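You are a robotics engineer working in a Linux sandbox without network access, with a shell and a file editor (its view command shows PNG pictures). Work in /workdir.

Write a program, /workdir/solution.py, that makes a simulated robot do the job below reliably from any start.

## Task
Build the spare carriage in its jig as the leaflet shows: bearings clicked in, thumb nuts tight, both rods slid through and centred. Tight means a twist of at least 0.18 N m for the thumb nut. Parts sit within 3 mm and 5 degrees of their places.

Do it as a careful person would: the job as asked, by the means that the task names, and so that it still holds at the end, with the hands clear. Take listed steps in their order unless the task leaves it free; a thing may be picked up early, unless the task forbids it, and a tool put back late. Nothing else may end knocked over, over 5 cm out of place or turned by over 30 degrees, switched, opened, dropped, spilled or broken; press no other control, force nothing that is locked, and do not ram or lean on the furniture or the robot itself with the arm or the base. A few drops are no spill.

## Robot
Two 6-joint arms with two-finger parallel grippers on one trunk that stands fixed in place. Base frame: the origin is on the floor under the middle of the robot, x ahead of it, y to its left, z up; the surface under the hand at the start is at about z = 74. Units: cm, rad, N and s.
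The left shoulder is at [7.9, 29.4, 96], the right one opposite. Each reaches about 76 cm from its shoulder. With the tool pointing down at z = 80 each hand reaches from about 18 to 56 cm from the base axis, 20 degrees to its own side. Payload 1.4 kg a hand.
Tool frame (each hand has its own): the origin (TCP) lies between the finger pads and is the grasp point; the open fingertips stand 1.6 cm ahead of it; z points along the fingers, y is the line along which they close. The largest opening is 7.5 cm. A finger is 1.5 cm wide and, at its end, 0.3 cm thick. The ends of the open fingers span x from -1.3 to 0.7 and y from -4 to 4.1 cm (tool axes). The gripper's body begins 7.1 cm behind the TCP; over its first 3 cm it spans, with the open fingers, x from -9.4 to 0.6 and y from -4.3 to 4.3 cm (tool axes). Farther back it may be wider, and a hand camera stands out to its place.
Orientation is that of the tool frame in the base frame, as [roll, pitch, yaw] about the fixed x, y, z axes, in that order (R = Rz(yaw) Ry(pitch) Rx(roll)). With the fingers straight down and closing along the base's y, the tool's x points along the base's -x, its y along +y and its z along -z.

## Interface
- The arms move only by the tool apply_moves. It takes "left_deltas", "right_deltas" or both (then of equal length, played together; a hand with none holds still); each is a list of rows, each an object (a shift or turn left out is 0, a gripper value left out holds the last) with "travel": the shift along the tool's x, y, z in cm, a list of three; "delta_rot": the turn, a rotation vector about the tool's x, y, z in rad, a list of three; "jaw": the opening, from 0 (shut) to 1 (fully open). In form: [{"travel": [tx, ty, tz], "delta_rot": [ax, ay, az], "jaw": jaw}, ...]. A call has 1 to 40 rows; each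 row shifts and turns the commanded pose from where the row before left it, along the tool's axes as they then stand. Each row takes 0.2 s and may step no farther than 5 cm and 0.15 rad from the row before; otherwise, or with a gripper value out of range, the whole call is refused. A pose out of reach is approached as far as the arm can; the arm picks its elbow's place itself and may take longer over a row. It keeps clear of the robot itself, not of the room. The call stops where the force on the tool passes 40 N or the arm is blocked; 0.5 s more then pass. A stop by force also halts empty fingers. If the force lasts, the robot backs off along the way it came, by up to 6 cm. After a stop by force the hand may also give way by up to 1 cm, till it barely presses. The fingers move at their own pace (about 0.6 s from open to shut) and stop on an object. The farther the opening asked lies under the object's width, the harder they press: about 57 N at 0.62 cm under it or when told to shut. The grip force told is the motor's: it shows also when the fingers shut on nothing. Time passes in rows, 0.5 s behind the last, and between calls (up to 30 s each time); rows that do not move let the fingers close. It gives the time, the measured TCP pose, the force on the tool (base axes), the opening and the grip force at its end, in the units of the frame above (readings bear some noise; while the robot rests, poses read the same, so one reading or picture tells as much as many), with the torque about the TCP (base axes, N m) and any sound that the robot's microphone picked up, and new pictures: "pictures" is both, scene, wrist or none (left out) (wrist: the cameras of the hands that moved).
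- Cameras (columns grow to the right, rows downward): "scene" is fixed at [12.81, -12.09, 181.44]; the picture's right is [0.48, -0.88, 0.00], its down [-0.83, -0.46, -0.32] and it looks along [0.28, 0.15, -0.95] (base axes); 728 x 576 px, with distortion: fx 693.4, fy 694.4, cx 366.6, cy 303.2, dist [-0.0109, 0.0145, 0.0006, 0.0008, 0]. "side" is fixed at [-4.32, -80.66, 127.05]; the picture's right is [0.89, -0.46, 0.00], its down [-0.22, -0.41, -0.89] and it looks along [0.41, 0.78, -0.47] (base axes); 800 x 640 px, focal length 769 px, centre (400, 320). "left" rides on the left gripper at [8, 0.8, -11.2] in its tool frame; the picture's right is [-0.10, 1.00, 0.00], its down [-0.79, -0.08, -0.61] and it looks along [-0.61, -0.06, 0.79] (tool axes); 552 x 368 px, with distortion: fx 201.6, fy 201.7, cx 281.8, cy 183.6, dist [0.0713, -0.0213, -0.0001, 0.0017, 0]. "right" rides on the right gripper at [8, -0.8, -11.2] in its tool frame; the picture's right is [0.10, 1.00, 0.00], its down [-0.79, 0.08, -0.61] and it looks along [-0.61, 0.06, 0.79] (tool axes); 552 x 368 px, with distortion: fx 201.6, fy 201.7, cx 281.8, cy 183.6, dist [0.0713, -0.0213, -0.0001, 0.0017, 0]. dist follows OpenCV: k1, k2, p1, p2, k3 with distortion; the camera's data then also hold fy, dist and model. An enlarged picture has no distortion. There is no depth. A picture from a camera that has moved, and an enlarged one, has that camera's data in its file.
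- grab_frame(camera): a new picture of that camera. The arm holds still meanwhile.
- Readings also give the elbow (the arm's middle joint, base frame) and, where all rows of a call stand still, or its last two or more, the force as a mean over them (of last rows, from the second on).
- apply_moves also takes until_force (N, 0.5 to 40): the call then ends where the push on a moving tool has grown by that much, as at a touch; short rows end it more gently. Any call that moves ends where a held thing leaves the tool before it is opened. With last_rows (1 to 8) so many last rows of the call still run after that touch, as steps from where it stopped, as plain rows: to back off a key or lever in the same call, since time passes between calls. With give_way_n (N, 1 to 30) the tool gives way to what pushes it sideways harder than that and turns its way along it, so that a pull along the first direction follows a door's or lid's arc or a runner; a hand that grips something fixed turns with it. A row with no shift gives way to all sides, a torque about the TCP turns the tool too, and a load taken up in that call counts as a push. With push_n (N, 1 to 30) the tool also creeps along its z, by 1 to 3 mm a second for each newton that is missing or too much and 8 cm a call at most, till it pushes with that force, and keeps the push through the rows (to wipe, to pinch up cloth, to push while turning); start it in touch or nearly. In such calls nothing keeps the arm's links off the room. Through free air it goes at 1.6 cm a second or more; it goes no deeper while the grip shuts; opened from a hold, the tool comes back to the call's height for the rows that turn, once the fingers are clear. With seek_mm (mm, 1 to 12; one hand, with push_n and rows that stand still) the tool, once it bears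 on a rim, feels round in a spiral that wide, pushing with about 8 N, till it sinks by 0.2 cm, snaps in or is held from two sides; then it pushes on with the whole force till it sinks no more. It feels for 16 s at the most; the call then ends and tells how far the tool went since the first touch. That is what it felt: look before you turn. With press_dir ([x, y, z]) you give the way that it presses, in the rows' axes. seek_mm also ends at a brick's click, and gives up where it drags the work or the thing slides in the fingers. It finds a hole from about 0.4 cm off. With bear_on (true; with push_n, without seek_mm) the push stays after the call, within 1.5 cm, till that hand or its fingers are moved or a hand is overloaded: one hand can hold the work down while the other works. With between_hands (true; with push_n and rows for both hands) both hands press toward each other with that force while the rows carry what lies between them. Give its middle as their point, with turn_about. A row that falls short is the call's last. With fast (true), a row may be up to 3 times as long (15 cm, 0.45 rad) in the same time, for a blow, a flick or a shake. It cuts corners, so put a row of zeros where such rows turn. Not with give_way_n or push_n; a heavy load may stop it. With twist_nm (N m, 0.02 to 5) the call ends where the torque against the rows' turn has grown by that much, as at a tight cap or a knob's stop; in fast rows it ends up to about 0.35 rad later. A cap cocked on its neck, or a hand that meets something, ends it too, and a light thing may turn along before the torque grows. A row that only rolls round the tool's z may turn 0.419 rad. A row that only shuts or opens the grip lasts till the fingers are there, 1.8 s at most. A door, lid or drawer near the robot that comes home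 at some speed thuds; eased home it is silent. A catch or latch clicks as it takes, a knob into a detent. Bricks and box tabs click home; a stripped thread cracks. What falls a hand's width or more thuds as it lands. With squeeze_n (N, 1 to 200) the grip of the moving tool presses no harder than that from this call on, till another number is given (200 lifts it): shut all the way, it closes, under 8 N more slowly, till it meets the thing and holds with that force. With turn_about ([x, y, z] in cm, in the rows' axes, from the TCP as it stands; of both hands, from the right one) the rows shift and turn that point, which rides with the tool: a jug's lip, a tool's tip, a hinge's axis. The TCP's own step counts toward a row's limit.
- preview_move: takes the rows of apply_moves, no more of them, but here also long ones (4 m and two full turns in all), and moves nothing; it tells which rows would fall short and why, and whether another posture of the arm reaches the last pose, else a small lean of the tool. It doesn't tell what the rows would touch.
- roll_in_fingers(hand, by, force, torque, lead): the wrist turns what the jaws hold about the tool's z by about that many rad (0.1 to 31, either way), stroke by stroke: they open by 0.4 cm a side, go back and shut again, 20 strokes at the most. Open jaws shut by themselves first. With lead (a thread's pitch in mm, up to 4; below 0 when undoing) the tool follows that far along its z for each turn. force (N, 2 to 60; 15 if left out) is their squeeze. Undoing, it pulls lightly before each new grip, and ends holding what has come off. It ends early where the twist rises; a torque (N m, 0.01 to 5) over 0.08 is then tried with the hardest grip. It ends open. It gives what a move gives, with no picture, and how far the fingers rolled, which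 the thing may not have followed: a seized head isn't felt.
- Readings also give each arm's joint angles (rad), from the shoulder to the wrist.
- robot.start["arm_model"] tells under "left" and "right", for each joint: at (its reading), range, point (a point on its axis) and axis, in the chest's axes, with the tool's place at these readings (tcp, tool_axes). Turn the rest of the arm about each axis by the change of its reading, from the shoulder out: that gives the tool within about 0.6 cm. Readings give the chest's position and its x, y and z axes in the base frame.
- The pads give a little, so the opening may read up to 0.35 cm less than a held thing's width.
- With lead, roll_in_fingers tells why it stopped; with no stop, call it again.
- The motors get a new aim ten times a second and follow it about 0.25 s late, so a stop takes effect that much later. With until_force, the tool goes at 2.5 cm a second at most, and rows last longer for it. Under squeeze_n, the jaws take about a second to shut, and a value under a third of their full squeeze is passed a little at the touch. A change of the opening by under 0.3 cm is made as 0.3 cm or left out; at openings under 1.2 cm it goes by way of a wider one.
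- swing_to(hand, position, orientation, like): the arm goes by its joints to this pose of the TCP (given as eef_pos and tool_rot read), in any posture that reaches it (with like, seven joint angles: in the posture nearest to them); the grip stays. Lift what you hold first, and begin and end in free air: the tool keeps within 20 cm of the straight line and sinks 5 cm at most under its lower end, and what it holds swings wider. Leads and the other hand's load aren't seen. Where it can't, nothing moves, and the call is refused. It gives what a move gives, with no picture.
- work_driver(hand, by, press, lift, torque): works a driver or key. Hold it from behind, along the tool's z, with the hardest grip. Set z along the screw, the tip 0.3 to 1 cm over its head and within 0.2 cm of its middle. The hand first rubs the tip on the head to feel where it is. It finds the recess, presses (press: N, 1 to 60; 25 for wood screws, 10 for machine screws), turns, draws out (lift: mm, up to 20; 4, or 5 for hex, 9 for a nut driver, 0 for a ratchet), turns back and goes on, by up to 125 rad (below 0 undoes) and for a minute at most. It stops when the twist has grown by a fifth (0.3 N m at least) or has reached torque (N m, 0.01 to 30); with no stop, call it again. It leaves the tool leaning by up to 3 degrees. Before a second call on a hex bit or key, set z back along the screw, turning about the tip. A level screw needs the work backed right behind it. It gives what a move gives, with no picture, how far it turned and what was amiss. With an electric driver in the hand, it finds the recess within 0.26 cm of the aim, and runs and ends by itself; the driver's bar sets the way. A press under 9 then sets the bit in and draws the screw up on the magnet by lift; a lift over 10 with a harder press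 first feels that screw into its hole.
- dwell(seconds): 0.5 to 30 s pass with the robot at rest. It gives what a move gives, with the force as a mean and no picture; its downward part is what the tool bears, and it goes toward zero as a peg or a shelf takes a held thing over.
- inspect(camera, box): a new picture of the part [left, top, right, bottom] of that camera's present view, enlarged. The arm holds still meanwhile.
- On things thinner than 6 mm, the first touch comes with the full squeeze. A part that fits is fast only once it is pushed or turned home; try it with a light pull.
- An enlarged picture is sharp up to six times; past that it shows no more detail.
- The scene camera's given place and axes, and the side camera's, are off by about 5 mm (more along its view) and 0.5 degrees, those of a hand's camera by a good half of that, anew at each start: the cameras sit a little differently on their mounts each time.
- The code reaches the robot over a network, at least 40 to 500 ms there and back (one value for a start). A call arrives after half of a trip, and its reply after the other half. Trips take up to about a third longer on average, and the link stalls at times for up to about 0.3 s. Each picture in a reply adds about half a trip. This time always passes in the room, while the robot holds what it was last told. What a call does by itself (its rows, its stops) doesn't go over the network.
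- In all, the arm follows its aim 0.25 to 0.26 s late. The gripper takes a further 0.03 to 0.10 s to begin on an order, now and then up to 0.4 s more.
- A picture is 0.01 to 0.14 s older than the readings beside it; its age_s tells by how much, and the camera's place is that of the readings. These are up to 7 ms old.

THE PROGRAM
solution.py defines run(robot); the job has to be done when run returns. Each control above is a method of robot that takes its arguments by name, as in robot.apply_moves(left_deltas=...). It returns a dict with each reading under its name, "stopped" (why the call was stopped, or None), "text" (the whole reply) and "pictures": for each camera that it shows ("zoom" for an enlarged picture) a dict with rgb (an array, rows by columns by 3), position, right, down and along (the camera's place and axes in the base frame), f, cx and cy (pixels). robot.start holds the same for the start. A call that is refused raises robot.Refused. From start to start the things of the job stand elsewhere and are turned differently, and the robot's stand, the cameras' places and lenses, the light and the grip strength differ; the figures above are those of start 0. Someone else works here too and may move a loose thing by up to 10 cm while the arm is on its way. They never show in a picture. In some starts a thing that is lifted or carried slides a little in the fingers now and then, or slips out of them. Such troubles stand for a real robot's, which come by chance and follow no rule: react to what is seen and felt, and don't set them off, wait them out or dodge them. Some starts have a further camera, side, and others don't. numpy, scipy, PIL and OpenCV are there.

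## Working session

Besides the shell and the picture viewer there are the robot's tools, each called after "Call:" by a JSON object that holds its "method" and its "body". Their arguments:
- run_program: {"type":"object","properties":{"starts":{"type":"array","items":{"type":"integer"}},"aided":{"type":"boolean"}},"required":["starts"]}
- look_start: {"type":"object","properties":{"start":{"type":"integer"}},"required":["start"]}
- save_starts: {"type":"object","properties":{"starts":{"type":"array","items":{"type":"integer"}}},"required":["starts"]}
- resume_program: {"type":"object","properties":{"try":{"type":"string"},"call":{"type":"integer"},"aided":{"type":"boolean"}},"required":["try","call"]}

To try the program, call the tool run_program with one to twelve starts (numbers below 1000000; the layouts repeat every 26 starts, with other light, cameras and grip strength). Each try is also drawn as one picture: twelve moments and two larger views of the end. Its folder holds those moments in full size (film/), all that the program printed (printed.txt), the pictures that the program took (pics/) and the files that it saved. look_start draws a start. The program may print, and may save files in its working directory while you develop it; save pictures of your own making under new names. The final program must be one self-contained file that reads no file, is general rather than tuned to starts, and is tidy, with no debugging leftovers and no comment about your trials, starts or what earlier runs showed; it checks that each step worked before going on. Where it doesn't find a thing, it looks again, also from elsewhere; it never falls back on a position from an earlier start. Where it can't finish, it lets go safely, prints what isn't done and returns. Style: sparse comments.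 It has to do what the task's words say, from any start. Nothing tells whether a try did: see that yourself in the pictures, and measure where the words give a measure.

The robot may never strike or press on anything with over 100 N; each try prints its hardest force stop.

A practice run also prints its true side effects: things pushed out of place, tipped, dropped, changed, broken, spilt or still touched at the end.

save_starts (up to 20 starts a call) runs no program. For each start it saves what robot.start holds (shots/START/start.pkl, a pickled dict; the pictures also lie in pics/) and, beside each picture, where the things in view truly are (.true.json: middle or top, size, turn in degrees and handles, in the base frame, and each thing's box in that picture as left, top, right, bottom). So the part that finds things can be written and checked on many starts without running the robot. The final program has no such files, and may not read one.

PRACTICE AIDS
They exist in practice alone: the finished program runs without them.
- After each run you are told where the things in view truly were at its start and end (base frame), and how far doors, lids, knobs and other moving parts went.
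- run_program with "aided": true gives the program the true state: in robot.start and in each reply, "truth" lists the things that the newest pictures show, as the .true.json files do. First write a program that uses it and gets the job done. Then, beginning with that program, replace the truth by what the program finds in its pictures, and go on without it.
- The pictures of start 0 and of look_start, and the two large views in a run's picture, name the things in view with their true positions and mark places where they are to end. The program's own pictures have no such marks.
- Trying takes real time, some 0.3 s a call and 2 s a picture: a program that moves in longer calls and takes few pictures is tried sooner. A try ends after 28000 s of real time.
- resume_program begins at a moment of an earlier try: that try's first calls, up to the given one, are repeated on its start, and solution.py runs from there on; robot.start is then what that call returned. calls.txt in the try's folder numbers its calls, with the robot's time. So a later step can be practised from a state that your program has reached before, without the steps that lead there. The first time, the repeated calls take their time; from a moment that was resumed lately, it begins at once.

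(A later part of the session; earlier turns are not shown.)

```bash
cd /workdir && cat src/g_bench.py
```

```text
# ---------------------------------------------------------------- moving about and looking

TILES = ([20, 0, 296, 184], [256, 0, 532, 184])
# Poses to look from, for the left arm and mirrored for the right: x, y, z, heading, tilt.
VIEWS = [(30, 35, 100, 0, 0), (30, 12, 100, -15, 0), (52, 22, 102, -5, 20)]
MORE_VIEWS = [(40, 42, 100, 15, 10), (42, 4, 98, -30, 15), (24, 24, 97, -10, -5), (55, 36, 102, 8, 25)]
JIG_VIEWS = [(44, 10, 98, 0, 10), (44, -4, 98, -15, 20), (36, 18, 99, 0, 0), (52, 16, 100, 0, 20)]
PARKED = (26, 48, 98, 35, 5)


def footprint(centre, radius, height=1.0):
    return np.vstack([ring(radius, z, 12) for z in (-height, height)]) + centre


class Bench:
    """The two arms, and what is known of the things on the table."""

    def __init__(self, robot):
        self.arms = self.right, self.left = Arm(robot, "right"), Arm(robot, "left")
        self.things = [Thing(PLATFORM, Pose(p=TABLE * UP))]
        self.jig = self.table = self.busy = None
        self.failures = []

    def listen(self):
        for arm in self.arms:
            arm.heard = ""

    def heard(self, sound):
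        return any(sound in arm.heard for arm in self.arms)

    def room(self, *without):
        return Room([t for t in self.things if t not in without])

    def loose(self, *kinds):
        return [t for t in self.things if t.kind in kinds and not t.mounted]

    def lacking(self, kind):
        return COUNTS[kind] - sum(t.kind is kind and t.mounted for t in self.things)

    def failed(self, thing):
        return sum(norm((p - thing.pose.p)[:2]) < 1.5 for p in self.failures)

    def likeliest(self, kind):
        """The loose things of a kind that are most to be believed in."""
        return sorted(self.loose(kind), key=lambda t: 0.25 * self.failed(t) - t.merit)[:self.lacking(kind)]

    def prune(self, keep=None):
        """Forgets doubtful parts beyond the number that there must be."""
        for kind in SMALL:
            sure = self.likeliest(kind) + [keep]
            self.things = [t for t in self.things if t not in self.loose(kind) or t in sure or t.merit > 1.45]

    def raised(self, arm, q, height):
        J = arm.kin.jacobian(q)
        out = unit((arm.pose(q).p - arm.kin.base) * (1, 1, 0))
        step = np.linalg.solve(np.array([out @ J[:3, 1:3], J[2, 1:3]]) + [[0, -6], [0, 0]], [-0.3 * height, height])
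        return np.clip(q + np.r_[0, step, 0, 0, 0], LIMITS[:, 0] + 0.04, LIMITS[:, 1] - 0.04)

    def travel(self, arm, pose, jaw=None):
        """Goes to a pose in free air, rising on the way as far as is needed to clear things."""
        if self.busy is not arm:
            if self.busy:
                self.park(self.busy)
            arm.resume()
        self.busy = arm
        if norm(pose.p - arm.pose().p) > 12:
            arm.trim = Pose()
        room, start, goal = self.room(arm.held), arm.links(), arm.solve(arm.reachable(pose, 0.7))[0]
        width = max(arm.width, jaw or 0)

        def clearance(q):
            tool = arm.pose(q)
            load = room.distance((tool @ arm.hold)(arm.held.kind.points)) if arm.held else 9
            return min(room.clearance(arm, tool, width), load)

        enough, routes = min(2.0, 0.8 * clearance(start), 0.8 * clearance(goal)), []
        for height in (0, 3, 6, 10, 15):
            stops = [start, self.raised(arm, start, height), self.raised(arm, goal, height), goal] if height else [start, goal]
            least = min(clearance(q) for a, b in zip(stops, stops[1:]) for q in arm.sweep(a, b, 1.5))
            routes.append((least, [q for a, b in zip(stops, stops[1:]) for q in arm.sweep(a, b)]))
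            if least >= enough:
                break
        if jaw is not None:
            arm.jaw = min(jaw, OPENING)
        note('travel', arm.side, pose.p, 'rise', height, 'least', float(best(routes)[0]))  #DBG
        arm.glide(best(routes)[1], rest=2)

    def visit(self, arm, view, jaw=None):
        x, y, z, heading, tilt = view
        pose = Pose(tool_axes(arm.sign * heading * RAD, tilt * RAD), [x, arm.sign * y, z])
        while arm.solve(pose)[1] < 0.2 and pose.p[2] > 92:
            pose = pose.moved(-UP)
        self.travel(arm, pose, jaw)

    def park(self, arm):
        self.visit(arm, PARKED)
        self.busy = None

    def rise(self, arm, height, step=1.5):
        above = lambda: arm.reachable(arm.pose().moved(height * UP))
        while height > 1 and arm.solve(above())[1] < 0.03:
            height -= 0.5
        arm.move(above(), step, free=False)

    def assembly(self):
        """The carriage as far as it is built."""
        return PLATE + [s.placed(self.jig.inv() @ t.pose) for t in self.things if t.mounted for s in t.kind.solids]

    def occluders(self, arm, pic):
        return [pic.hand] + ([(arm.held.kind.solids, arm.eye.inv() @ arm.hold)] if arm.held else [])

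    def sight(self, arm, pics=None):
        """Fits the jig in a picture, and corrects the arm's model by it."""
        pics = pics or [arm.look_at(self.jig(footprint(-UP, 11)))]
        pose, _, spread = arm.expect(self.jig)
        doubt, solids, others = math.sqrt(max(np.linalg.eigvalsh(spread[:2, :2]))), STAND + self.assembly(), self.occluders(arm, pics[0])
        span = int(np.clip(pics[0].f / max(pose.p[2], 5) * (2.5 * doubt + 0.6), 12, 120))
        start = slide(pics[0], solids, pose, others, span, turns=np.arange(-2, 3) * 0.035 if doubt > 1 else (0.0,))
        firm = np.linalg.inv(4 * spread + np.linalg.inv(stiffness(0.5, 0.015)))
        fit = Fit(pics, solids, start, firm, others, prior=pose, reaches=(10, 7, 4, 2.5))
        note('sight', arm.side, 'doubt', doubt, 'sup', fit.support, fit.count, twist(pose, fit.pose) * [1, 1, 1, 57, 57, 57]); snap('sight', fit, pics)  #DBG
        if fit.support < 0.6 or fit.count < 100:
            return False
        arm.learn(self.jig, fit)
        arm.anchor(self.jig, fit.pose)
        return True

    def glimpse(self, arm, pic):
        """Corrects the hand's place by a part of the jig that a picture happens to show."""
        pose, scale = pic.pose.inv() @ self.jig, pic.f / norm(self.jig.p - pic.pose.p)
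        fit = Fit([pic], STAND + self.assembly(), pose, stiffness(vec(0.4, 0.4, 0.15), 0.002, pic.pose.R.T), [pic.hand],
                  reaches=(0.6 * scale, 0.25 * scale, 5, 2.5))
        note('glimpse', fit.support, fit.count, twist(self.jig, pic.pose @ fit.pose)[:3]); snap('glimpse', fit, [pic])  #DBG
        if fit.support > 0.6 and fit.count > 80:
            arm.anchor(self.jig, fit.pose)
            pic.pose = arm.camera()

    def locate_jig(self):
        arm = self.right
        for view in JIG_VIEWS:
            self.visit(arm, view, 0.0)
            pic = arm.look([115, 0, 437, 215])
            fit = find_jig(pic)
            note('jig', fit.support, fit.count); snap('jig', fit, [pic])  #DBG
            if fit.support > 0.62 and fit.count > 150:
                seen = pic.pose @ fit.pose
                self.jig = Pose(rot(wrap(math.atan2(seen.R[1, 0], seen.R[0, 0]), math.pi) * UP), vec(*seen.p[:2], DECK))
                if seen.R[:, 0] @ self.jig.R[:, 0] < 0:
                    fit.pose = fit.pose @ Pose(rot(math.pi * UP))
                arm.learn(self.jig, fit)
                self.things += [Thing(HOLDER, self.jig), Thing(CARRIAGE, self.jig)]
                return
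        raise Stuck("the jig was not found")

    def calibrate(self, arm):
        """Looks at the jig from several sides, to learn how the arm's readings err."""
        out = unit((self.jig.p - arm.kin.base) * (1, 1, 0))
        seen = 0
        for turn, tilt, height, aside in ((0, 15, 18, 0), (35, 20, 13, 0), (-35, 30, 9, 0), (0, 45, 8, 0),
                                          (-20, 10, 12, 14), (20, 25, 16, 6), (0, 30, 14, -4), (-15, 20, 18, 4)):
            pose = Pose(tool_axes(math.atan2(out[1], out[0]) + arm.sign * turn * RAD, tilt * RAD),
                        self.jig.p + height * UP - 0.6 * height * math.tan(tilt * RAD) * out + vec(-1, arm.sign * aside, 0))
            for _ in range(10):
                if arm.solve(pose)[1] > 0.5:
                    self.travel(arm, pose)
                    seen += self.sight(arm)
                    break
                pose = pose.moved(-2 * out)
            if seen == 5:
                return
        if seen < 3:
            raise Stuck("the " + arm.side + " hand's camera did not find the jig")

    def scan(self, arm, views):
        pics = []
        for view in views:
            self.visit(arm, view, 0.0)
            pics += [arm.look(tile) for tile in TILES]
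        return pics

    def survey(self):
        for arm in self.arms:
            if not arm.find_fingers():
                self.visit(arm, VIEWS[0])
                arm.find_fingers()
        self.park(self.left)
        self.locate_jig()
        pics = []
        for arm in self.arms:
            self.calibrate(arm)
            pics += self.scan(arm, VIEWS[::-1])
        if not self.find_fixtures(pics):
            pics += self.scan(self.left, MORE_VIEWS) + self.scan(self.right, MORE_VIEWS)
            if not self.find_fixtures(pics):
                raise Stuck("the cover or the rods were not found")
        self.list_parts(pics)

    def find_fixtures(self, pics):
        self.table = find_table(pics)
        found = [Thing(HOLDER, self.jig)]
        for kind, z, hx, hy in ((BOARD, 0.8, 7, 10), (COVER_REST, 1.9, 2.5, 6.2), (ROD_REST, 0.8, 4, 6)):
            merit, pose = find_slab(pics, TABLE + z, hx, hy, found)
            found.append(Thing(kind, pose.moved(-z * UP), merit))
        merit, pose = find_leaflet(pics)
        found.append(Thing(LEAFLET, pose, merit))
        _, board, cover_rest, rod_rest, leaflet = found
        note('fixtures', [(t.kind.name, round(float(t.merit), 2), t.pose.p[:2]) for t in found])  #DBG
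        if min(cover_rest.merit, rod_rest.merit) < 0.65:
            return False
        self.things += [t for t in found[1:] if t.merit > 0.5] + [Thing(COVER, cover_rest.pose.moved(RESTS[COVER] * UP), 2)]
        self.things += [Thing(ROD, rod_rest.pose @ Pose(ALONG, [x, 0, RESTS[ROD]]), 2) for x in (2.2, -2.2)]
        return True

    def list_parts(self, pics):
        sightings = [(t, pic, norm(t.pose.p - pic.pose.p)) for pic in pics for t in PartFinder(pic, self.things, self.table, 0.8).parts()]
        kept = []
        for thing, pic, distance in sorted(sightings, key=lambda s: 0.012 * s[2] - s[0].merit):
            if all(other is pic or norm(thing.pose.p - t.pose.p) > 0.5 + 0.06 * distance for t, other in kept):
                kept.append((thing, pic))
        found = [self.at_rest(t) for t, _ in kept]
        self.things = [t for t in self.things if t not in self.loose(*SMALL)] + found
        self.prune()
        for t in found: note('part', t.kind.name, t.pose.p, t.pose.R[:, 2], float(t.merit))  #DBG

    def list_large(self, pics, kind):
        """Puts down where the cover or the rods may be now: on their rest or on the table."""
        self.things = [t for t in self.things if t not in self.loose(kind)]
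        rest = self.loose(COVER_REST if kind is COVER else ROD_REST)[0]
        taken = [t for t in self.things if t.kind not in SMALL and t.kind is not PLATFORM]
        if kind is ROD:
            merit, pose = find_slab(pics, TABLE + 0.8, 4, 6, [t for t in taken if t is not rest])
            rest.pose = pose.moved(-0.8 * UP) if merit > 0.65 else rest.pose
            self.things += [Thing(ROD, rest.pose @ Pose(ALONG, [x, 0, RESTS[ROD]]), 0.5) for x in (2.2, -2.2)]
            merit, pose = find_rod(pics, self.table, taken)
            self.things += [Thing(ROD, pose, 1 + merit)] * bool(merit > 0.35)
        else:
            merit, pose = find_slab(pics, TABLE + 0.5, 2.5, 6.2, taken)
            self.things.append(Thing(COVER, pose.moved(-0.25 * UP) if merit > 0.65 else rest.pose.moved(RESTS[COVER] * UP), 2))
        note('large', kind.name, float(merit), pose.p, pose.R[:, 1])  #DBG

    def at_rest(self, part):
        """Sets a fitted part upright or level, and on what is under it, where it is nearly so."""
        axis = part.pose.R[:, 2]
        if abs(axis[2]) > 0.997 or abs(axis[2]) < 0.07:
            resting = unit(axis * ((0, 0, 1) if abs(axis[2]) > 0.5 else (1, 1, 0)))
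            part.pose, axis = part.pose.turned(swing(axis, resting)), resting
        lift = floor_at(self.things, part.pose.p) + part.kind.extent(axis) - part.pose.p[2]
        part.pose = part.pose.moved(lift * (lift > -0.55) * UP)
        return part

    def group(self, thing):
        """The thing, with the rest that it lies on and whatever else lies there."""
        for rest in self.loose(COVER_REST, ROD_REST):
            load = [t for t in self.loose(COVER, ROD) if t.pose.p[2] > TABLE + 1.5 and covered(t.pose.p, [rest], 0)]
            if thing in load:
                return [rest] + load
        return [thing]

    def refit(self, pic, thing, reach):
        """Corrects the place of a flat or long thing; gives by how much it is seen too high, or None."""
        group, centre = self.group(thing), thing.pose.p
        placed = lambda things: [s.placed(thing.pose.inv() @ t.pose) for t in things for s in t.kind.solids]
        solids, rest = placed(group), placed(t for t in group if t is not thing)
        firm = stiffness(vec(reach, reach, 0.25), vec(0.008, 0.008, 0.08), pic.pose.R.T)
        pose, scale, fits = pic.pose.inv() @ thing.pose, pic.f / norm(centre - pic.pose.p), []
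        for yaw in (None, 0, 0.035, -0.035, 0.07, -0.07):
            start = pose if yaw is None else slide(pic, solids, pic.pose.inv() @ thing.pose.turned(yaw * UP), [pic.hand], int(reach * scale))
            fits.append(Fit([pic], solids, start, firm, [pic.hand], (max(0.3 * scale, 6), max(0.12 * scale, 4), 3, 2.5), pose))
            if fits[-1].support > 0.8:
                break
        fit = max(fits, key=lambda f: f.support)
        own = Fit([pic], thing.kind.solids, fit.pose, stiffness(0.05, 0.005), [pic.hand, (rest, fit.pose)], (4, 2.5))
        seen = pic.pose @ fit.pose
        note('refit', thing.kind.name, np.array([f.support for f in fits]), fit.count, 'own', own.support, own.count, twist(thing.pose, seen) * [1, 1, 1, 57, 57, 57]); snap('refit', fit, [pic])  #DBG
        if fit.support < 0.4 or own.support < 0.5 or own.count < 30:
            return None
        yaw = twist(thing.pose, seen)[5]
        for t in group:
            t.pose = t.pose.turned(yaw * UP, centre).moved((seen.p - centre) * (1, 1, 0))
        return seen.p[2] - centre[2]

    def look_around(self, arm, centre, radius):
        """Brings the parts near a place up to date; gives those that were seen."""
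        pic = arm.look_at(footprint(centre, radius))
        if norm(centre - self.jig.p) < 14:
            self.glimpse(arm, pic)
        for thing in self.loose(BOARD, COVER):
            if np.linalg.norm(thing.pose(thing.kind.points) - centre, axis=1).min() < 5:
                self.refit(pic, thing, 1.2)
        finder = PartFinder(pic, self.things, self.table)
        found = [self.at_rest(t) for t in finder.parts() if norm(t.pose.p - centre) < 2 * radius]
        for thing in self.loose(*SMALL):
            if finder.shows(thing.pose.p) and norm(thing.pose.p - centre) < radius or any(
                    norm(thing.pose.p - t.pose.p) < 1.6 for t in found):
                self.things.remove(thing)
        self.things += found
        for t in found: note('  seen', t.kind.name, t.pose.p, t.pose.R[:, 2], np.round(t.info, 2)); snap('seen', t.fit, [pic])  #DBG
        return found

    def measure(self, arm, thing, enough=0.5):
        """Fits a loose thing in a close picture; its size tells how high the hand is."""
        kind = thing.kind
        if kind not in SMALL:
            high = self.refit(arm.look_at(thing.pose(1.2 * kind.points)), thing, 1.5)
            arm.trim = arm.trim.moved(-(high or 0) * UP)
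            return high is not None
        pic = arm.look_at(footprint(thing.pose.p, 2.0), kind.zoom)
        pose, others = pic.pose.inv() @ thing.pose, [pic.hand]
        if covered(thing.pose.p, self.loose(CARRIAGE), 0.5):
            others.append((self.assembly(), pic.pose.inv() @ self.jig))
        scale = pic.f / norm(pose.p)
        reaches = (max(0.2 * scale, 6), max(0.08 * scale, 4), 3, 2.5)
        starts = pose, slide(pic, kind.solids, pose, others, int(0.8 * scale))
        fit = max((Fit([pic], kind.solids, start, stiffness(0.4, 0.12), others, reaches) for start in starts), key=lambda f: f.support)
        seen = pic.pose @ fit.pose
        note('measure', kind.name, fit.support, fit.count, seen.p - thing.pose.p, seen.R[:, 2]); snap('measure', fit, [pic])  #DBG
        if fit.support < enough or fit.count < 30:
            return False
        thing.pose = seen
        arm.trim = arm.trim.moved(self.at_rest(thing).pose.p - seen.p)
        return True

    def measure_held(self, arm, close=None):
        """Fits the held thing between the fingers."""
        kind, tool = arm.held.kind, arm.eye.inv()
        if kind is ROD:
            return self.measure_rod(arm, close)
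        pic = close or arm.look_at((arm.pose() @ arm.hold)(kind.points * 1.15), kind.zoom)
        pitch = 0.15 if kind in SMALL else 0.04
        firm, scale = stiffness(vec(0.2, 0.05, 0.2), vec(0.03, pitch, 0.03), tool.R), pic.f / 14
        reaches, fits = (max(0.15 * scale, 6), max(0.06 * scale, 4), 3, 2.5), []
        turns = (0,) if kind is BEARING and abs(arm.hold.R[1, 2]) > 0.9 else (0, 2 * pitch, -2 * pitch)
        for turn, x, z in itertools.product(turns, (0, -0.35, 0.35), (0, 0.35, -0.3)):
            start = tool @ arm.hold.moved([x, 0, z]).turned([0, turn, 0])
            fits.append(Fit([pic], kind.solids, start, firm, [pic.hand], reaches))
            if fits[0].support > 0.6 or fits[-1].support > 0.8:
                break
        fit = max(fits, key=lambda f: f.support * min(f.count, 60) + 5 * (f is fits[0]))
        note('held', kind.name, fit.support, fit.count, len(fits), twist(arm.hold, arm.eye @ fit.pose) * [1, 1, 1, 57, 57, 57], 'w', float(arm.width)); snap('held', fit, [pic])  #DBG
        if fit.support > 0.45 and fit.count > 25:
            arm.hold = arm.eye @ fit.pose

    def measure_rod(self, arm, close):
        """A held rod's sides tell how it lies across the fingers, its ends how far it has slid and dipped."""
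        whole, pose = arm.look_at((arm.pose() @ arm.hold)(ROD.points * 1.15)), arm.eye.inv() @ arm.hold
        pics = [whole] + [close] * bool(close)
        firm = stiffness(vec(0.01, 0.05, 0.01), vec(0.03, 0.001, 0.03), arm.eye.R.T)
        fit = Fit(pics, ROD.solids, pose, firm, [whole.hand], (8, 5, 3, 2.5))
        if fit.support > 0.45 and fit.count > 25:
            pose = fit.pose
        shift, clearness = rod_end([whole], pose, [whole.hand], -1, 1.6)
        if clearness > 10:
            pose = pose @ Pose(p=shift * UP)
        dip = close and rod_tip(close, pose)
        if dip is not None:
            pose = pose.turned(cross(pose.R[:, 2], dip) / 19, pose(-10 * UP))
        note('held rod', fit.support, fit.count, 'rear', float(shift), float(clearness), 'tip moved', (arm.eye @ pose)(10 * UP) - arm.hold(10 * UP), 'w', float(arm.width)); snap('held', fit, pics)  #DBG
        arm.hold = arm.eye @ pose

    def seen_at(self, arm, kind, seat, heights, enough=0.6):
        """The pose in which a thing that was let go is seen at or over its seat, or None."""
        pic = arm.look_at(seat(kind.points * 1.3) + np.mean(heights) * UP, kind.zoom)
        others, scale = [pic.hand, (self.assembly(), pic.pose.inv() @ self.jig)], pic.f / norm(seat.p - pic.pose.p)
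        firm = stiffness(vec(0.1, 0.1, 0.3), 0.05, pic.pose.R.T)
        fits = [Fit([pic], kind.solids, pic.pose.inv() @ seat.moved(h * UP), firm, others, (0.2 * scale, 0.1 * scale, 3, 2.5))
                for h in heights]
        fit = max(fits, key=lambda f: f.support * min(f.count, 60) + 4 * (f is fits[0]))
        note('seen at', kind.name, np.array([f.support for f in fits]), fit.count, twist(seat, pic.pose @ fit.pose) * [1, 1, 1, 57, 57, 57]); snap('seated', fit, [pic])  #DBG
        return pic.pose @ fit.pose if fit.support > enough and fit.count > 30 else None
```

```bash
cd /workdir && cat src/h_fetch.py; cat exp/r2.py; cat exp/full1.py; cat exp/dbg0.py
```

```text
# ---------------------------------------------------------------- fetching things

# How far from its seat a part first meets its guide, and how hard it is held (N).
ENTRY = {BEARING: 0.6, IDLER: 1.6, SPACER: 3.6, COVER: 1.6, NUT: 1.1, ROD: 14.8}
SQUEEZE = {BEARING: 200, IDLER: 25, SPACER: 25, COVER: 40, NUT: 40, ROD: 200}
ROD_SHORT = 6.2      # a rod is let go so far before its seat, and taken anew by its end


def stations(kind, seat):
    """The poses through which the hand has to take a part at its seat, each with the lift needed there."""
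    if kind is ROD:
        return [(seat @ Pose(p=-back * UP), 2) for back in (ROD_SHORT, 11, ENTRY[ROD] + 1.5)]
    if kind is NUT:
        return [(seat.moved(0.6 * UP).turned(turn * UP), 2) for turn in (0, -0.9)]
    return [(seat.moved((0 if kind is BEARING else 0.3) * UP), ENTRY[kind] + 1.2)]


def leaning(kind, axis, rods):
    """For a thing set down with this axis: how far from rest it is, and how far from how it is needed."""
    upright, flat = math.acos(min(1, abs(axis[2]))), math.asin(min(1, abs(axis[2])))
    if kind is BEARING:
        skew = math.acos(min(1, abs(unit(axis * (1, 1, 0)) @ rods)))
        return flat / 32, skew + 2 * (skew > 40 * RAD)
    if kind is NUT and (axis[2] < 0 or upright > 45 * RAD):
        return flat / 15, 4.0
    return {ROD: flat / 4, COVER: upright / 10, SPACER: upright / 22}.get(kind, upright / 32), 0.0


class Fetcher(Bench):
    def placing(self, arm, room, kind, hold, width, place, margin, short=0.0):
        """The best of the poses in which a thing held so can be brought to its place, or so far short of it."""
        choices, back, clear = [], hold.inv(), 0.04 if kind is BEARING else CLEAR
        for seat in seatings(kind, place):
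            if (seat.R @ back.R)[2, 2] < -0.5:
                eases = []
                for station, lift in stations(kind, seat):
                    eases.append(room.ease(arm, (station @ back).moved(short * UP), (width + 0.65, width), clear, lift, margin))
                    if eases[-1] is None:
                        break
                else:
                    choices.append((min(eases), seat))
        return best(choices)

    def free_spots(self, room, kind, place):
        """Bare places on the table, handy for the arm that is nearest to the place."""
        base = min((arm.kin.base for arm in self.arms), key=lambda b: norm(b - place.p))
        points = grid(TABLE + 0.8, 1.5, (24, -46, 62, 46)).reshape(-1, 3)
        flat = spatial.cKDTree(room.points[room.points[:, 2] < TABLE + 8, :2])
        free = np.minimum(flat.query(points[:, :2])[0], inset(self.table, points) - 2) * (room.slabs.distance(points - 0.5 * UP) > 0)
        free -= {COVER: 4.5, ROD: 5.5}.get(kind, 0)
        merit = 0.4 * np.minimum(free, 5) - 0.05 * np.abs(np.linalg.norm((points - base)[:, :2], axis=1) - 46)
        merit -= 0.02 * np.abs(points[:, 1] - 0.3 * base[1])
        spots = []
        for i in np.argsort(-merit):
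            if free[i] > 2.6 and len(spots) < 12 and all(norm(points[i] - p) > 5 for _, p in spots):
                spots.append((merit[i], points[i]))
        return spots

    def staging(self, arm, room, kind, hold, width, spots, lenience=1.0):
        """The best way to set a thing down so that it comes to rest as it is needed."""
        attitudes = []
        for yaw, tilt in itertools.product(np.arange(24) * 15 * RAD, TILTS):
            R = tool_axes(yaw, tilt)
            lean, amiss = leaning(kind, R @ hold.R[:, 2], self.jig.R[:, 1])
            depth = -np.min(hold(kind.points) @ R[2] - R[2] @ hold.p)
            fingers = min(R[2] @ (vec(x, 0, 1.49) - hold.p) for x in (FRONT, -0.65))
            drop = max(0.03, 0.15 - fingers - depth)
            if lean < lenience * RAD and drop < 0.6 * lenience:
                attitudes.append((1.7 * lean / RAD + amiss + 2 * drop, R, depth + drop))
        found = None
        for cost, R, height in sorted(attitudes, key=lambda a: a[0]):
            for merit, spot in spots:
                if found and 1.6 + merit - cost < found[0]:
                    break
                tool = Pose(R, vec(*spot[:2], TABLE + height) - R @ hold.p)
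                ease = room.ease(arm, tool, (width + 1.0,))
                if ease is not None and (not found or ease + merit - cost > found[0]):
                    points = (tool @ hold)(kind.points)
                    if room.tree.query(points)[0].min() > 0.8 and inset(self.table, points).min() > 1:
                        found = ease + merit - cost, tool
        return found

    def choose(self, thing, place, arms, near=None):
        """The best grip: one that serves for the place as well, else one to set the thing down with."""
        room, options = self.room(thing), {}
        for grip in grips(thing):
            for arm in arms:
                ease = room.ease(arm, grip.tool, (grip.span + 0.7, grip.width), lift=3)
                if ease is not None:
                    merit = ease - grip.cost - (0.8 * near.gap(grip.tool)[1] if near else 0)
                    options[arm, grip.key] = best([(merit, arm, grip), options.get((arm, grip.key), (None,))])
        options = sorted(options.values(), key=lambda o: -o[0])
        spots = self.free_spots(room, thing.kind, place)
        for margin in (1.0, 0.6, None, 0.3) if thing.kind in SMALL else (1.0, 0.6, 0.3, None):
            found = None
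            for merit, arm, grip in options:
                if found and merit + (1.3 if margin else 2.8) < found[0]:
                    break
                then = (self.placing(arm, room, thing.kind, grip.hold, grip.width, place, margin) if margin else
                        self.staging(arm, room, thing.kind, grip.hold, grip.width, spots))
                if then and (not found or merit + then[0] > found[0]):
                    found = merit + then[0], arm, grip
            if found:
                note('plan', thing.kind.name, thing.pose.p, thing.pose.R[:, 2], found[1].side, 'margin', margin, 'merit', float(found[0]), 'z', found[2].tool.R[:, 2], 'y', found[2].tool.R[:, 1])  #DBG
                return found
        return None

    def opening(self, arm, thing, grip):
        room = self.room(thing)
        return next((grip.span + more for more in (1.8, 1.4, 1.0) if room.clearance(arm, grip.tool, grip.span + more) > 0.25),
                    grip.span + 0.7)

    def pick(self, thing, place):
        """Takes the thing up; gives the arm that holds it, or None."""
        plan = self.choose(thing, place, self.arms)
        if not plan:
            if thing.kind in SMALL:
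                self.rake(thing)
            return None
        _, arm, grip = plan
        for _ in range(3):
            self.travel(arm, grip.tool.moved(5.5 * UP), grip.span + 1.8)
            thing = self.find_again(arm, thing)
            plan = thing and not self.fast(thing, place) and self.choose(thing, place, [arm], grip.tool)
            if not plan:
                return None
            before, (_, arm, grip) = grip, plan
            shift, turn = before.tool.gap(grip.tool)
            if shift < 2.5 and turn < 0.4:
                break
        else:
            self.travel(arm, grip.tool.moved(4 * UP))
        return arm if self.take(arm, thing, grip) else None

    def take(self, arm, thing, grip):
        arm.jaw = self.opening(arm, thing, grip)
        arm.move(grip.tool.moved(3.0 * UP), 1.5)
        arm.move(grip.tool.moved(2.2 * UP))
        before = thing.pose
        if not self.measure(arm, thing):
            self.rise(arm, 4)
            return False
        tool = grip.tool.moved(thing.pose.p - before.p)
        long = 1 if thing.kind is COVER else 2
        if abs(before.R[2, long]) < 0.9:
            tool = tool.turned(swing(before.R[:, long], thing.pose.R[:, long])[2] * UP, thing.pose.p)
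        arm.move(tool.moved(1.6 * UP))
        arm.settle(tool.moved(1.5 * UP), TIP, 0.12, 3)
        arm.move(tool, 0.5, free=False)
        arm.settle(tool, TIP, 0.15, 2)
        note('at grip', arm.miss(tool, grip.hold.p))  #DBG
        if arm.miss(tool, TIP)[2] < -0.15:
            arm.press(0 * UP, 2)
        arm.shut(SQUEEZE[thing.kind])
        note('shut', float(arm.width), 'of', float(grip.width))  #DBG
        if not -min(0.6, grip.width / 2) < arm.width - grip.width < 0.15 or thing.kind is BEARING and self.heard("snap"):
            arm.open(grip.span + 1.0)
            self.rise(arm, 5)
            return False
        pitch = rotvec(arm.pose().R.T @ tool.R) * (0, 1, 0)
        arm.held, arm.gripped = thing, arm.width
        arm.hold = Pose(rot(pitch) @ grip.hold.R, arm.pose().inv()(thing.pose.p) * (1, 0, 1))
        self.rise(arm, 4.5, 1.0)
        self.measure_held(arm)
        return True

    def find_again(self, arm, thing):
        """Looks for the thing at its place and then around it; it may have been moved."""
        kind, centre = thing.kind, thing.pose.p
        if kind not in SMALL:
            self.look_around(arm, centre, 7)
            found = thing if self.measure(arm, thing) else None
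        else:
            nearest = lambda radius: min((t for t in self.look_around(arm, centre, radius) if t.kind is kind),
                                         key=lambda t: norm(t.pose.p - centre), default=None)
            found = nearest(5)
            if not found or norm(found.pose.p - centre) > 2.5:
                found = thing if self.measure(arm, thing, 0.45 if covered(centre, self.loose(CARRIAGE), 0) else 0.62) else nearest(13)
        self.things = [t for t in self.things if t not in (thing, found)] + [found] * bool(found)
        self.prune(found)
        return found

    def raking(self, thing):
        """The best stroke that draws a part to a handier place with the side of the shut fingers."""
        room, choices, centre = self.room(thing), [], thing.pose.p
        points = thing.pose(thing.kind.points)
        top = points[:, 2].max()
        for arm, skew in itertools.product(self.arms, (0, 8, -8, 18, -18, 30, -30, 45, -45)):
            out = rot(skew * RAD * UP) @ unit((centre - arm.kin.base) * (1, 1, 0))
            heading, edge = math.atan2(out[1], out[0]), np.max((points - centre) @ out)
            for length in (3, 4.5, 6):
                track = centre - np.linspace(1, length, 8)[:, None] * out
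                free = min(room.tree.query(track)[0].min(), room.slabs.distance(track * (1, 1, 0) + (TABLE + 0.4) * UP).min())
                if free < edge + 0.7:
                    break
                handy = min(free - edge, 2.5) / 2.5 - 0.25 * max(0, norm((track[-1] - arm.kin.base)[:2]) - 67.5)
                for roll, tilt, beyond in itertools.product((90, -90), range(45, 70, 4), (1.0, 0.6, 0.2, -0.3, -0.8, -1.2)):
                    R = tool_axes(heading, tilt * RAD, roll * RAD)
                    sunk = max(0, beyond) * math.tan((80 - tilt) * RAD)
                    tool = Pose(R, vec(*(centre + (edge + beyond) * out)[:2], top + 0.22 - sunk) - 1.49 * R[:, 2])
                    eases = [room.ease(arm, tool.moved(-back * out), (0.0,), 0.05, 2.5) for back in (0, length)]
                    if None not in eases:
                        choices.append((min(eases) + handy + 1.5 * min(beyond, 0.7) + sunk, arm, tool, -length * out))
        return best(choices)

    def rake(self, thing):
        for _ in range(2):
            plan = self.raking(thing)
            if not plan:
                return
            _, arm, tool, stroke = plan
            self.travel(arm, tool.moved(5 * UP + 0.3 * stroke), 0.0)
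            before, thing = thing.pose.p, self.find_again(arm, thing)
            if not thing or norm(thing.pose.p - before) > 3:
                return
        arm.move(arm.reachable(tool.moved(2 * UP)))
        plan = self.measure(arm, thing) and self.raking(thing)
        if plan and plan[1] is arm:
            _, arm, tool, stroke = plan
            note('rake', thing.kind.name, thing.pose.p, arm.side, tool.R[:, 2], tool.R[:, 0], tool.p + 1.49 * tool.R[:, 2] - thing.pose.p, stroke, 'spare', arm.solve(tool)[1])  #DBG
            if arm.pose().gap(tool)[1] > 0.3:
                self.rise(arm, 4)
                self.travel(arm, tool.moved(4 * UP))
            arm.move(tool.moved(1.5 * UP))
            arm.settle(tool.moved(1.2 * UP), TIP, 0.12, 3)
            arm.move(tool, 0.4, free=False)
            note('  at', arm.miss(tool, TIP)); arm.look_at(footprint(thing.pose.p, 3))  #DBG
            arm.glide(arm.line(tool, tool.moved(stroke), 0.3), -2.0 * UP, push=True)
            note('  end', arm.miss(tool.moved(stroke), TIP)); arm.look_at(footprint(thing.pose.p + stroke, 5))  #DBG
            arm.press(0 * UP, 2)
            thing.pose = thing.pose.moved(stroke)
        self.rise(arm, 5)

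    def let_go(self, arm, more=0.7):
        thing = arm.held
        thing.pose = arm.pose() @ arm.hold
        arm.open(arm.width + more + 0.2)
        return thing

    def lay_down(self, thing):
        """Takes it that a thing has come to rest below where it was."""
        axis, centre = thing.pose.R[:, 2], thing.pose.p
        if thing.kind is COVER:
            R, height = rot(swing(axis, UP)) @ thing.pose.R, 0.25
        else:
            axis = UP if abs(axis[2]) > 0.7 and thing.kind is not ROD else unit(axis * (1, 1, 0))
            R, height = about(axis), thing.kind.extent(axis)
        if any(covered(centre, [rest], 0) for rest in self.loose({ROD: ROD_REST, COVER: COVER_REST}.get(thing.kind))):
            thing.pose = Pose(R, vec(*centre[:2], TABLE + RESTS[thing.kind]))
        else:
            thing.pose = Pose(R, vec(*centre[:2], floor_at([t for t in self.things if t is not thing], centre) + height))

    def set_down(self, arm, place):
        kind, room = arm.held.kind, self.room(arm.held)
        spots = self.free_spots(room, kind, place)
        found = self.staging(arm, room, kind, arm.hold, arm.width, spots) or self.staging(arm, room, kind, arm.hold, arm.width, spots, 6)
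        if not found:
            raise Stuck("there is no place to set the " + kind.name + " down")
        tool = found[1]
        note('stage', tool.p, (tool @ arm.hold).R[:, 2])  #DBG
        self.travel(arm, tool.moved(4 * UP))
        arm.move(tool.moved(0.8 * UP))
        for depth in (0, 0.25, 0.5):
            arm.move(tool.moved(-depth * UP), 0.4, free=False)
            if arm.miss(tool.moved(-depth * UP), arm.hold.p)[2] < -0.15:
                break
        self.lay_down(self.let_go(arm, 1.0))
        self.rise(arm, 5)

    def search(self, kind):
        for views in (VIEWS, MORE_VIEWS):
            pics = self.scan(self.left, views) + self.scan(self.right, views)
            if views is VIEWS:
                first = pics
            if kind not in SMALL:
                self.failures = []
                self.list_large(first + pics * (views is not VIEWS), kind)
            self.list_parts(first + pics * (views is not VIEWS))
            if any(self.failed(t) < 3 for t in self.likeliest(kind)):
                return
        self.failures = []

    def lodged(self, kind, place):
        """A thing that sits on this place's guide already, or None."""
        return next((t for t in self.loose(kind) if all(arm.held is not t for arm in self.arms)
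                     and norm((t.pose.p - place.p)[:2]) < 0.7 and abs(t.pose.R[:, 2] @ place.R[:, 2]) > 0.95), None)

    def fast(self, thing, place):
        """Whether a thing must not be lifted, since the plate would come up with it."""
        return thing is self.lodged(thing.kind, place) and (thing.kind is NUT or thing.kind is BEARING and self.heard("snap"))

    def fetch(self, kind, place):
        """Ends with a part of this kind in a hand that can bring it to the place, or with one lodged there."""
        searches = 0
        for _ in range(16):
            arm, lodged = next((a for a in self.arms if a.held), None), self.lodged(kind, place)
            things = [lodged] if lodged else [t for t in self.likeliest(kind) if self.failed(t) < 3]
            if arm:
                found = not lodged and self.placing(arm, self.room(arm.held), kind, arm.hold, arm.width + 0.1, place,
                                                    0.25, 0.2 * (kind is BEARING))
                if found:
                    return arm, found[1]
                self.set_down(arm, place)
            elif lodged and (self.failed(lodged) or self.fast(lodged, place)):
                self.failures = []
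                return None, None
            elif things:
                thing = min(things, key=lambda t: norm(t.pose.p - place.p) + 20 * self.failed(t))
                self.failures.append(thing.pose.p)
                if self.pick(thing, place):
                    self.failures.pop()
            elif searches < 3:
                searches += 1
                self.search(kind)
        raise Stuck("no " + kind.name + " could be " + ("fetched" if things else "found"))

    def recover(self):
        """After a move was stopped: sees what the hand still holds, and gets clear."""
        arm = self.busy
        arm.read(arm.robot.dwell(seconds=1.0))
        arm.resume()
        thing, arm.held = arm.held, arm.held if arm.holds() else None
        if thing and not arm.held and arm.width > 0.4:
            arm.held, arm.gripped = thing, arm.width
            self.rise(arm, 3, 1.0)
            self.set_down(arm, self.jig)
        elif thing and not arm.held:
            thing.pose = arm.pose() @ arm.hold
            self.lay_down(thing)
        elif not thing and arm.jaw == 0 and arm.width > 0.4:
            arm.open(arm.width + 1.2)
        elif thing and thing.kind is ROD:
            arm.move(arm.reachable(arm.pose().moved(-2.5 * (arm.pose() @ arm.hold).R[:, 2])), 0.5, free=False)
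        self.rise(arm, 4, 1.0)
        if arm.held:
            self.measure_held(arm)
def pivot(self, arm, line):
    wide = arm.look_at(self.jig(footprint(0 * UP, 7.5)))
    pose = arm.camera().inv() @ self.jig
    fit = Fit([wide], self.assembly(), pose, stiffness(0.25, 0.006), self.occluders(arm, wide) + [(STAND, pose)], reaches=(12, 8, 5, 2.5))
    snap('reg', fit, [wide]); before = arm.pose()(TIP)
    if fit.support > 0.55:
        arm.anchor(self.jig, fit.pose)
    rod = arm.pose() @ arm.hold
    grip = rod((rod.inv()(arm.pose()(TIP)) @ UP) * UP)
    turn = swing(rod.R[:, 2], unit(line(-3.6 * UP) - grip))
    loc = self.jig.R.T @ (grip - line.p)
    note('pivot %.2f %d' % (fit.support, fit.count), 'moved', arm.pose()(TIP) - before, 'turn', turn * 57, 'grip', loc)
    return rod.turned(turn, grip), loc
def feed(self, arm, line, target, near):
    axis = line.R[:, 2]; drag = arm.drag.copy()
    offset = lambda: ((arm.pose() @ arm.hold).p - line.p) @ axis
    def push(to, shift=0 * UP, free=True):
        start, tool, d = offset(), self.aligned(arm, line).moved(shift), arm.drag.copy()
        arm.calls = 0
        arm.glide([arm.solve(tool.moved((start + (to - start) * s) * axis))[0] for s in (0.35, 0.7, 1)], free=free)
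        if abs(offset() - start) < abs(to - start) - 0.5: arm.drag = d
        note('fed %.2f to %.2f' % (offset(), to), -arm.miss(self.aligned(arm, line).moved(offset() * axis), TIP), np.round(arm.aim - arm.q, 3).tolist(), arm.heard)
    arm.load = np.zeros(6)
    rod, _ = pivot(self, arm, line); arm.hold = arm.pose().inv() @ rod
    for to in (-12.6, -11.4, -10.2): push(to, 0.1 * UP)
    rod, _ = pivot(self, arm, line); arm.hold = arm.pose().inv() @ rod
    push(-9.2)
    rng = np.random.default_rng(1)
    for dx, dz in ((0, 0), (0, 0.12), (0, -0.12), (0.12, 0), (-0.12, 0), (0, 0.22), (0, 0)):
        if self.heard('pop'): break
        s = vec(dx, 0, dz)
        push(-8.3, s); pivot(self, arm, line)
        push(-7.4, s); push(-6.2, s, False)
        _, loc = pivot(self, arm, line)
        print('%.2f' % offset(), s, loc); note('RESULT %.2f' % offset(), s, loc)
        push(-8.0, s, False); push(-9.0, s, False)
    push(-8.0); push(-7.1, free=False); push(-6.2, free=False)
    arm.drag = drag; arm.press(0 * UP, 2)
Job.feed = feed
import inspect as _i
def thread(self, arm, seat):
    axis, tip = seat.R[:, 2], lambda: arm.hold(10 * UP)
    at = lambda depth: self.aligned(arm, seat).moved((depth - ENTRY[ROD]) * axis)
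    self.travel(arm, seat.moved(-(ENTRY[ROD] + 3) * axis + 5 * UP) @ arm.hold.inv())
    self.sight(arm)
    self.measure_held(arm)
    arm.move(arm.reachable(at(-3)), 1.0)
    for up in (0, 0, 0.2, -0.2, 0.4):
        for _ in range(3):
            arm.move(at(-1.4), 0.6)
            self.register(arm, footprint(seat.p - 5.3 * axis, 1.6))
            if norm(arm.miss(at(-1.4), tip())) < 0.5:
                break
        mouth = at(0).moved(up * UP)
        arm.move(mouth.moved(-0.6 * axis), 0.4)
        arm.settle(mouth.moved(-0.5 * axis), tip(), 0.05)
        arm.move(mouth.moved(1.2 * axis), 0.3, free=False)
        if self.feel_in(arm, mouth, tip(), axis, UP, 0.3, 0.75):
            self.feed(arm, seat, -ROD_SHORT, 0.4)
            return True
        arm.press(0 * UP, 2)
        arm.move(arm.pose().moved((arm.miss(mouth, tip()) @ axis - 1.2) * axis), 0.5, free=False)
Job.thread = thread
def main(job, extra):
    job.busy and job.busy.resume()
    if not any(t.kind is COVER and t.mounted for t in job.things):
        job.things = [t for t in job.things if t.kind is not COVER] + [Thing(COVER, job.jig @ Pose(p=[0, 0, 2.25]))]; job.things[-1].mounted = True
    for kind, pose in STEPS[-2:]:
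        place = job.jig @ pose; job.listen()
        rod = job.bring(ROD, place)
        if not rod: note('no'); continue
        job.rise(job.busy, 4, 1.0)
        rod.mounted = True
_trace=trace
def trace(arm,n):
    _trace(arm,n)
    if NOW[0]>3000: raise RuntimeError('too long')
_mount=Job.mount
def mount(self,kind,place):
    try: _mount(self,kind,place)
    except Stuck as e:
        note('STUCK',str(e)); print('STUCK',e,'at %.0f s'%NOW[0]); self.stuck=getattr(self,'stuck',0)+1
        if self.stuck>2: raise
        self.give_up(); self.busy=None
Job.mount=mount
import pickle,time,os
np.set_printoptions(precision=2,suppress=True,linewidth=220)
LOG=[];PICS=[];NOW=[0.0,0]
def note(*a):
    LOG.append('%6.0f c%d '%tuple(NOW)+' '.join('%.2f'%x if isinstance(x,float) else str(x) for x in a))
TR=[]
def trace(arm,n):
    r=arm.reply; NOW[0]=r["time"]
    TR.append(dict(t=r['time'],side=arm.side,n=n,q=arm.q.copy(),aim=arm.aim.copy(),way=arm.way.copy(),load=arm.load.copy(),drag=arm.drag.copy(),w=arm.width,g=r[arm.side+'_grasp_force'],F=r[arm.side+'_ft_force'],M=r[arm.side+'_moment'],p=arm.pose().p))
    extra=[l for l in r['text'].split('\n') if not l.startswith(('left_','right_','time','chest','stops so far')) and 'joints allow' not in l]
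    if extra: note('   text',arm.side,' | '.join(extra)[:260])
def keep(arm,pic):
    pic.n=len(PICS)
    PICS.append(dict(t=NOW[0],side=arm.side,call=NOW[1],f=pic.f,c=pic.c,pose=(pic.pose.R,pic.pose.p),links=pic.links,tint=pic.tint,width=arm.width,eye=(arm.eye.R,arm.eye.p),hold=(arm.hold.R,arm.hold.p),held=arm.held and arm.held.kind.name,fits=[]))
def snap(tag,fit,pics):
    for pic in pics:
        PICS[pic.n]['fits'].append(dict(tag=tag,pose=(fit.pose.R,fit.pose.p),support=fit.support,count=fit.count,
            uv=[(o.pic.pixel(fit.pose(o.points)).astype(np.float32),fit.good[i:i+len(o.points)]) for o,i in zip(fit.outlines,np.cumsum([0]+[len(o.points) for o in fit.outlines])) if o.pic is pic] if fit.count else []))
def dump():
    note('CPU',time.process_time())
    open('log.txt','w').write('\n'.join(LOG)+'\n'); pickle.dump(dict(pics=PICS,trace=TR),open('log.pkl','wb'))
class Counted:
    def __init__(s,r): s.r=r; s.start=r.start; s.Refused=r.Refused
    def __getattr__(s,n):
        def f(*a,**k):
            NOW[1]+=1; return getattr(s.r,n)(*a,**k)
        return f
def plain(x,job):
    if isinstance(x,Pose): return ('Pose',x.R,x.p)
    if isinstance(x,Thing): return ('Thing',job.things.index(x))
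    if isinstance(x,Arm): return ('Arm',x.side)
    if isinstance(x,Solid): return ('Solid',x.__dict__)
    return x
def unplain(x,job):
    if isinstance(x,tuple) and x and isinstance(x[0],str):
        if x[0]=='Pose': return Pose(x[1],x[2])
        if x[0]=='Thing': return job.things[x[1]]
        if x[0]=='Arm': return getattr(job,x[1])
        if x[0]=='Solid': s=Solid.__new__(Solid); s.__dict__.update(x[1]); return s
    return x
STATES={}
def checkpoint(job,tag,**k):
    note('CHECKPOINT',tag,'call',NOW[1])
    STATES[NOW[1]]=copy.deepcopy(dict(tag=tag,t=NOW[0],extra={a:plain(b,job) for a,b in k.items()},things=[(t.kind.name,t.pose.R,t.pose.p,t.merit,t.mounted) for t in job.things],
        job={a:plain(b,job) for a,b in job.__dict__.items() if a not in('things','arms','left','right')},
        arms=[{a:plain(b,job) for a,b in arm.__dict__.items() if a not in('robot','kin','reply')}|{'base':arm.kin.base} for arm in job.arms]))
    STATES[NOW[1]]['arms']=[a|{'lens':{k:(v if k!='rgb' else np.zeros((368,552,0))) for k,v in a['lens'].items()}} for a in STATES[NOW[1]]['arms']]
    pickle.dump(STATES,open('states.pkl','wb')); open('log.txt','w').write('\n'.join(LOG)+'\n')
def restore(robot,S):
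    job=Job.__new__(Job); K={k.name:k for k in globals().values() if isinstance(k,Kind)}; job.things=[]
    for n,R,p,m,mo in S['things']:
        t=Thing(K[n],Pose(R,p),m); t.mounted=mo; job.things.append(t)
    job.arms=job.right,job.left=Arm.__new__(Arm),Arm.__new__(Arm)
    for arm,d in zip(job.arms,S['arms']):
        arm.calls=0; arm.__dict__.update({a:unplain(b,job) for a,b in d.items()}); arm.robot=robot; arm.kin=Kinematics(arm.side,d['base'])
    job.failures=[]; job.__dict__.update({a:unplain(b,job) for a,b in S['job'].items()})
    return job,{a:unplain(b,job) for a,b in S['extra'].items()}
RESUME=None
def run(robot):
    import traceback
    robot=Counted(robot)
    try:
        if RESUME:
            job,extra=restore(robot,RESUME[1]); NOW[:]=RESUME[1]['t'],RESUME[0]
        else: job,extra=Job(robot),{}
        main(job,extra)
    except Exception:
        note(traceback.format_exc()); print(traceback.format_exc().strip().split('\n')[-1],'at %.0f s'%NOW[0])
    finally: dump()
def main(job,extra):
    if not job.jig: job.survey()
    if RESUME:
        job.busy and job.busy.resume()
    for kind,pose in STEPS:
        place=job.jig@pose
        if not any(t.mounted and t.kind is kind and norm(t.pose.p-place.p)<1 for t in job.things):
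            if 'thing' in extra:
                th=extra.pop('thing')
                if {BEARING: job.click, NUT: job.screw_down, ROD: job.centre}.get(kind, job.check)(th,place): th.pose,th.mounted=place,True; continue
            checkpoint(job,kind.name); job.mount(kind,place)
    checkpoint(job,'end'); job.busy and job.park(job.busy); print('done at %.0f s'%NOW[0])
```

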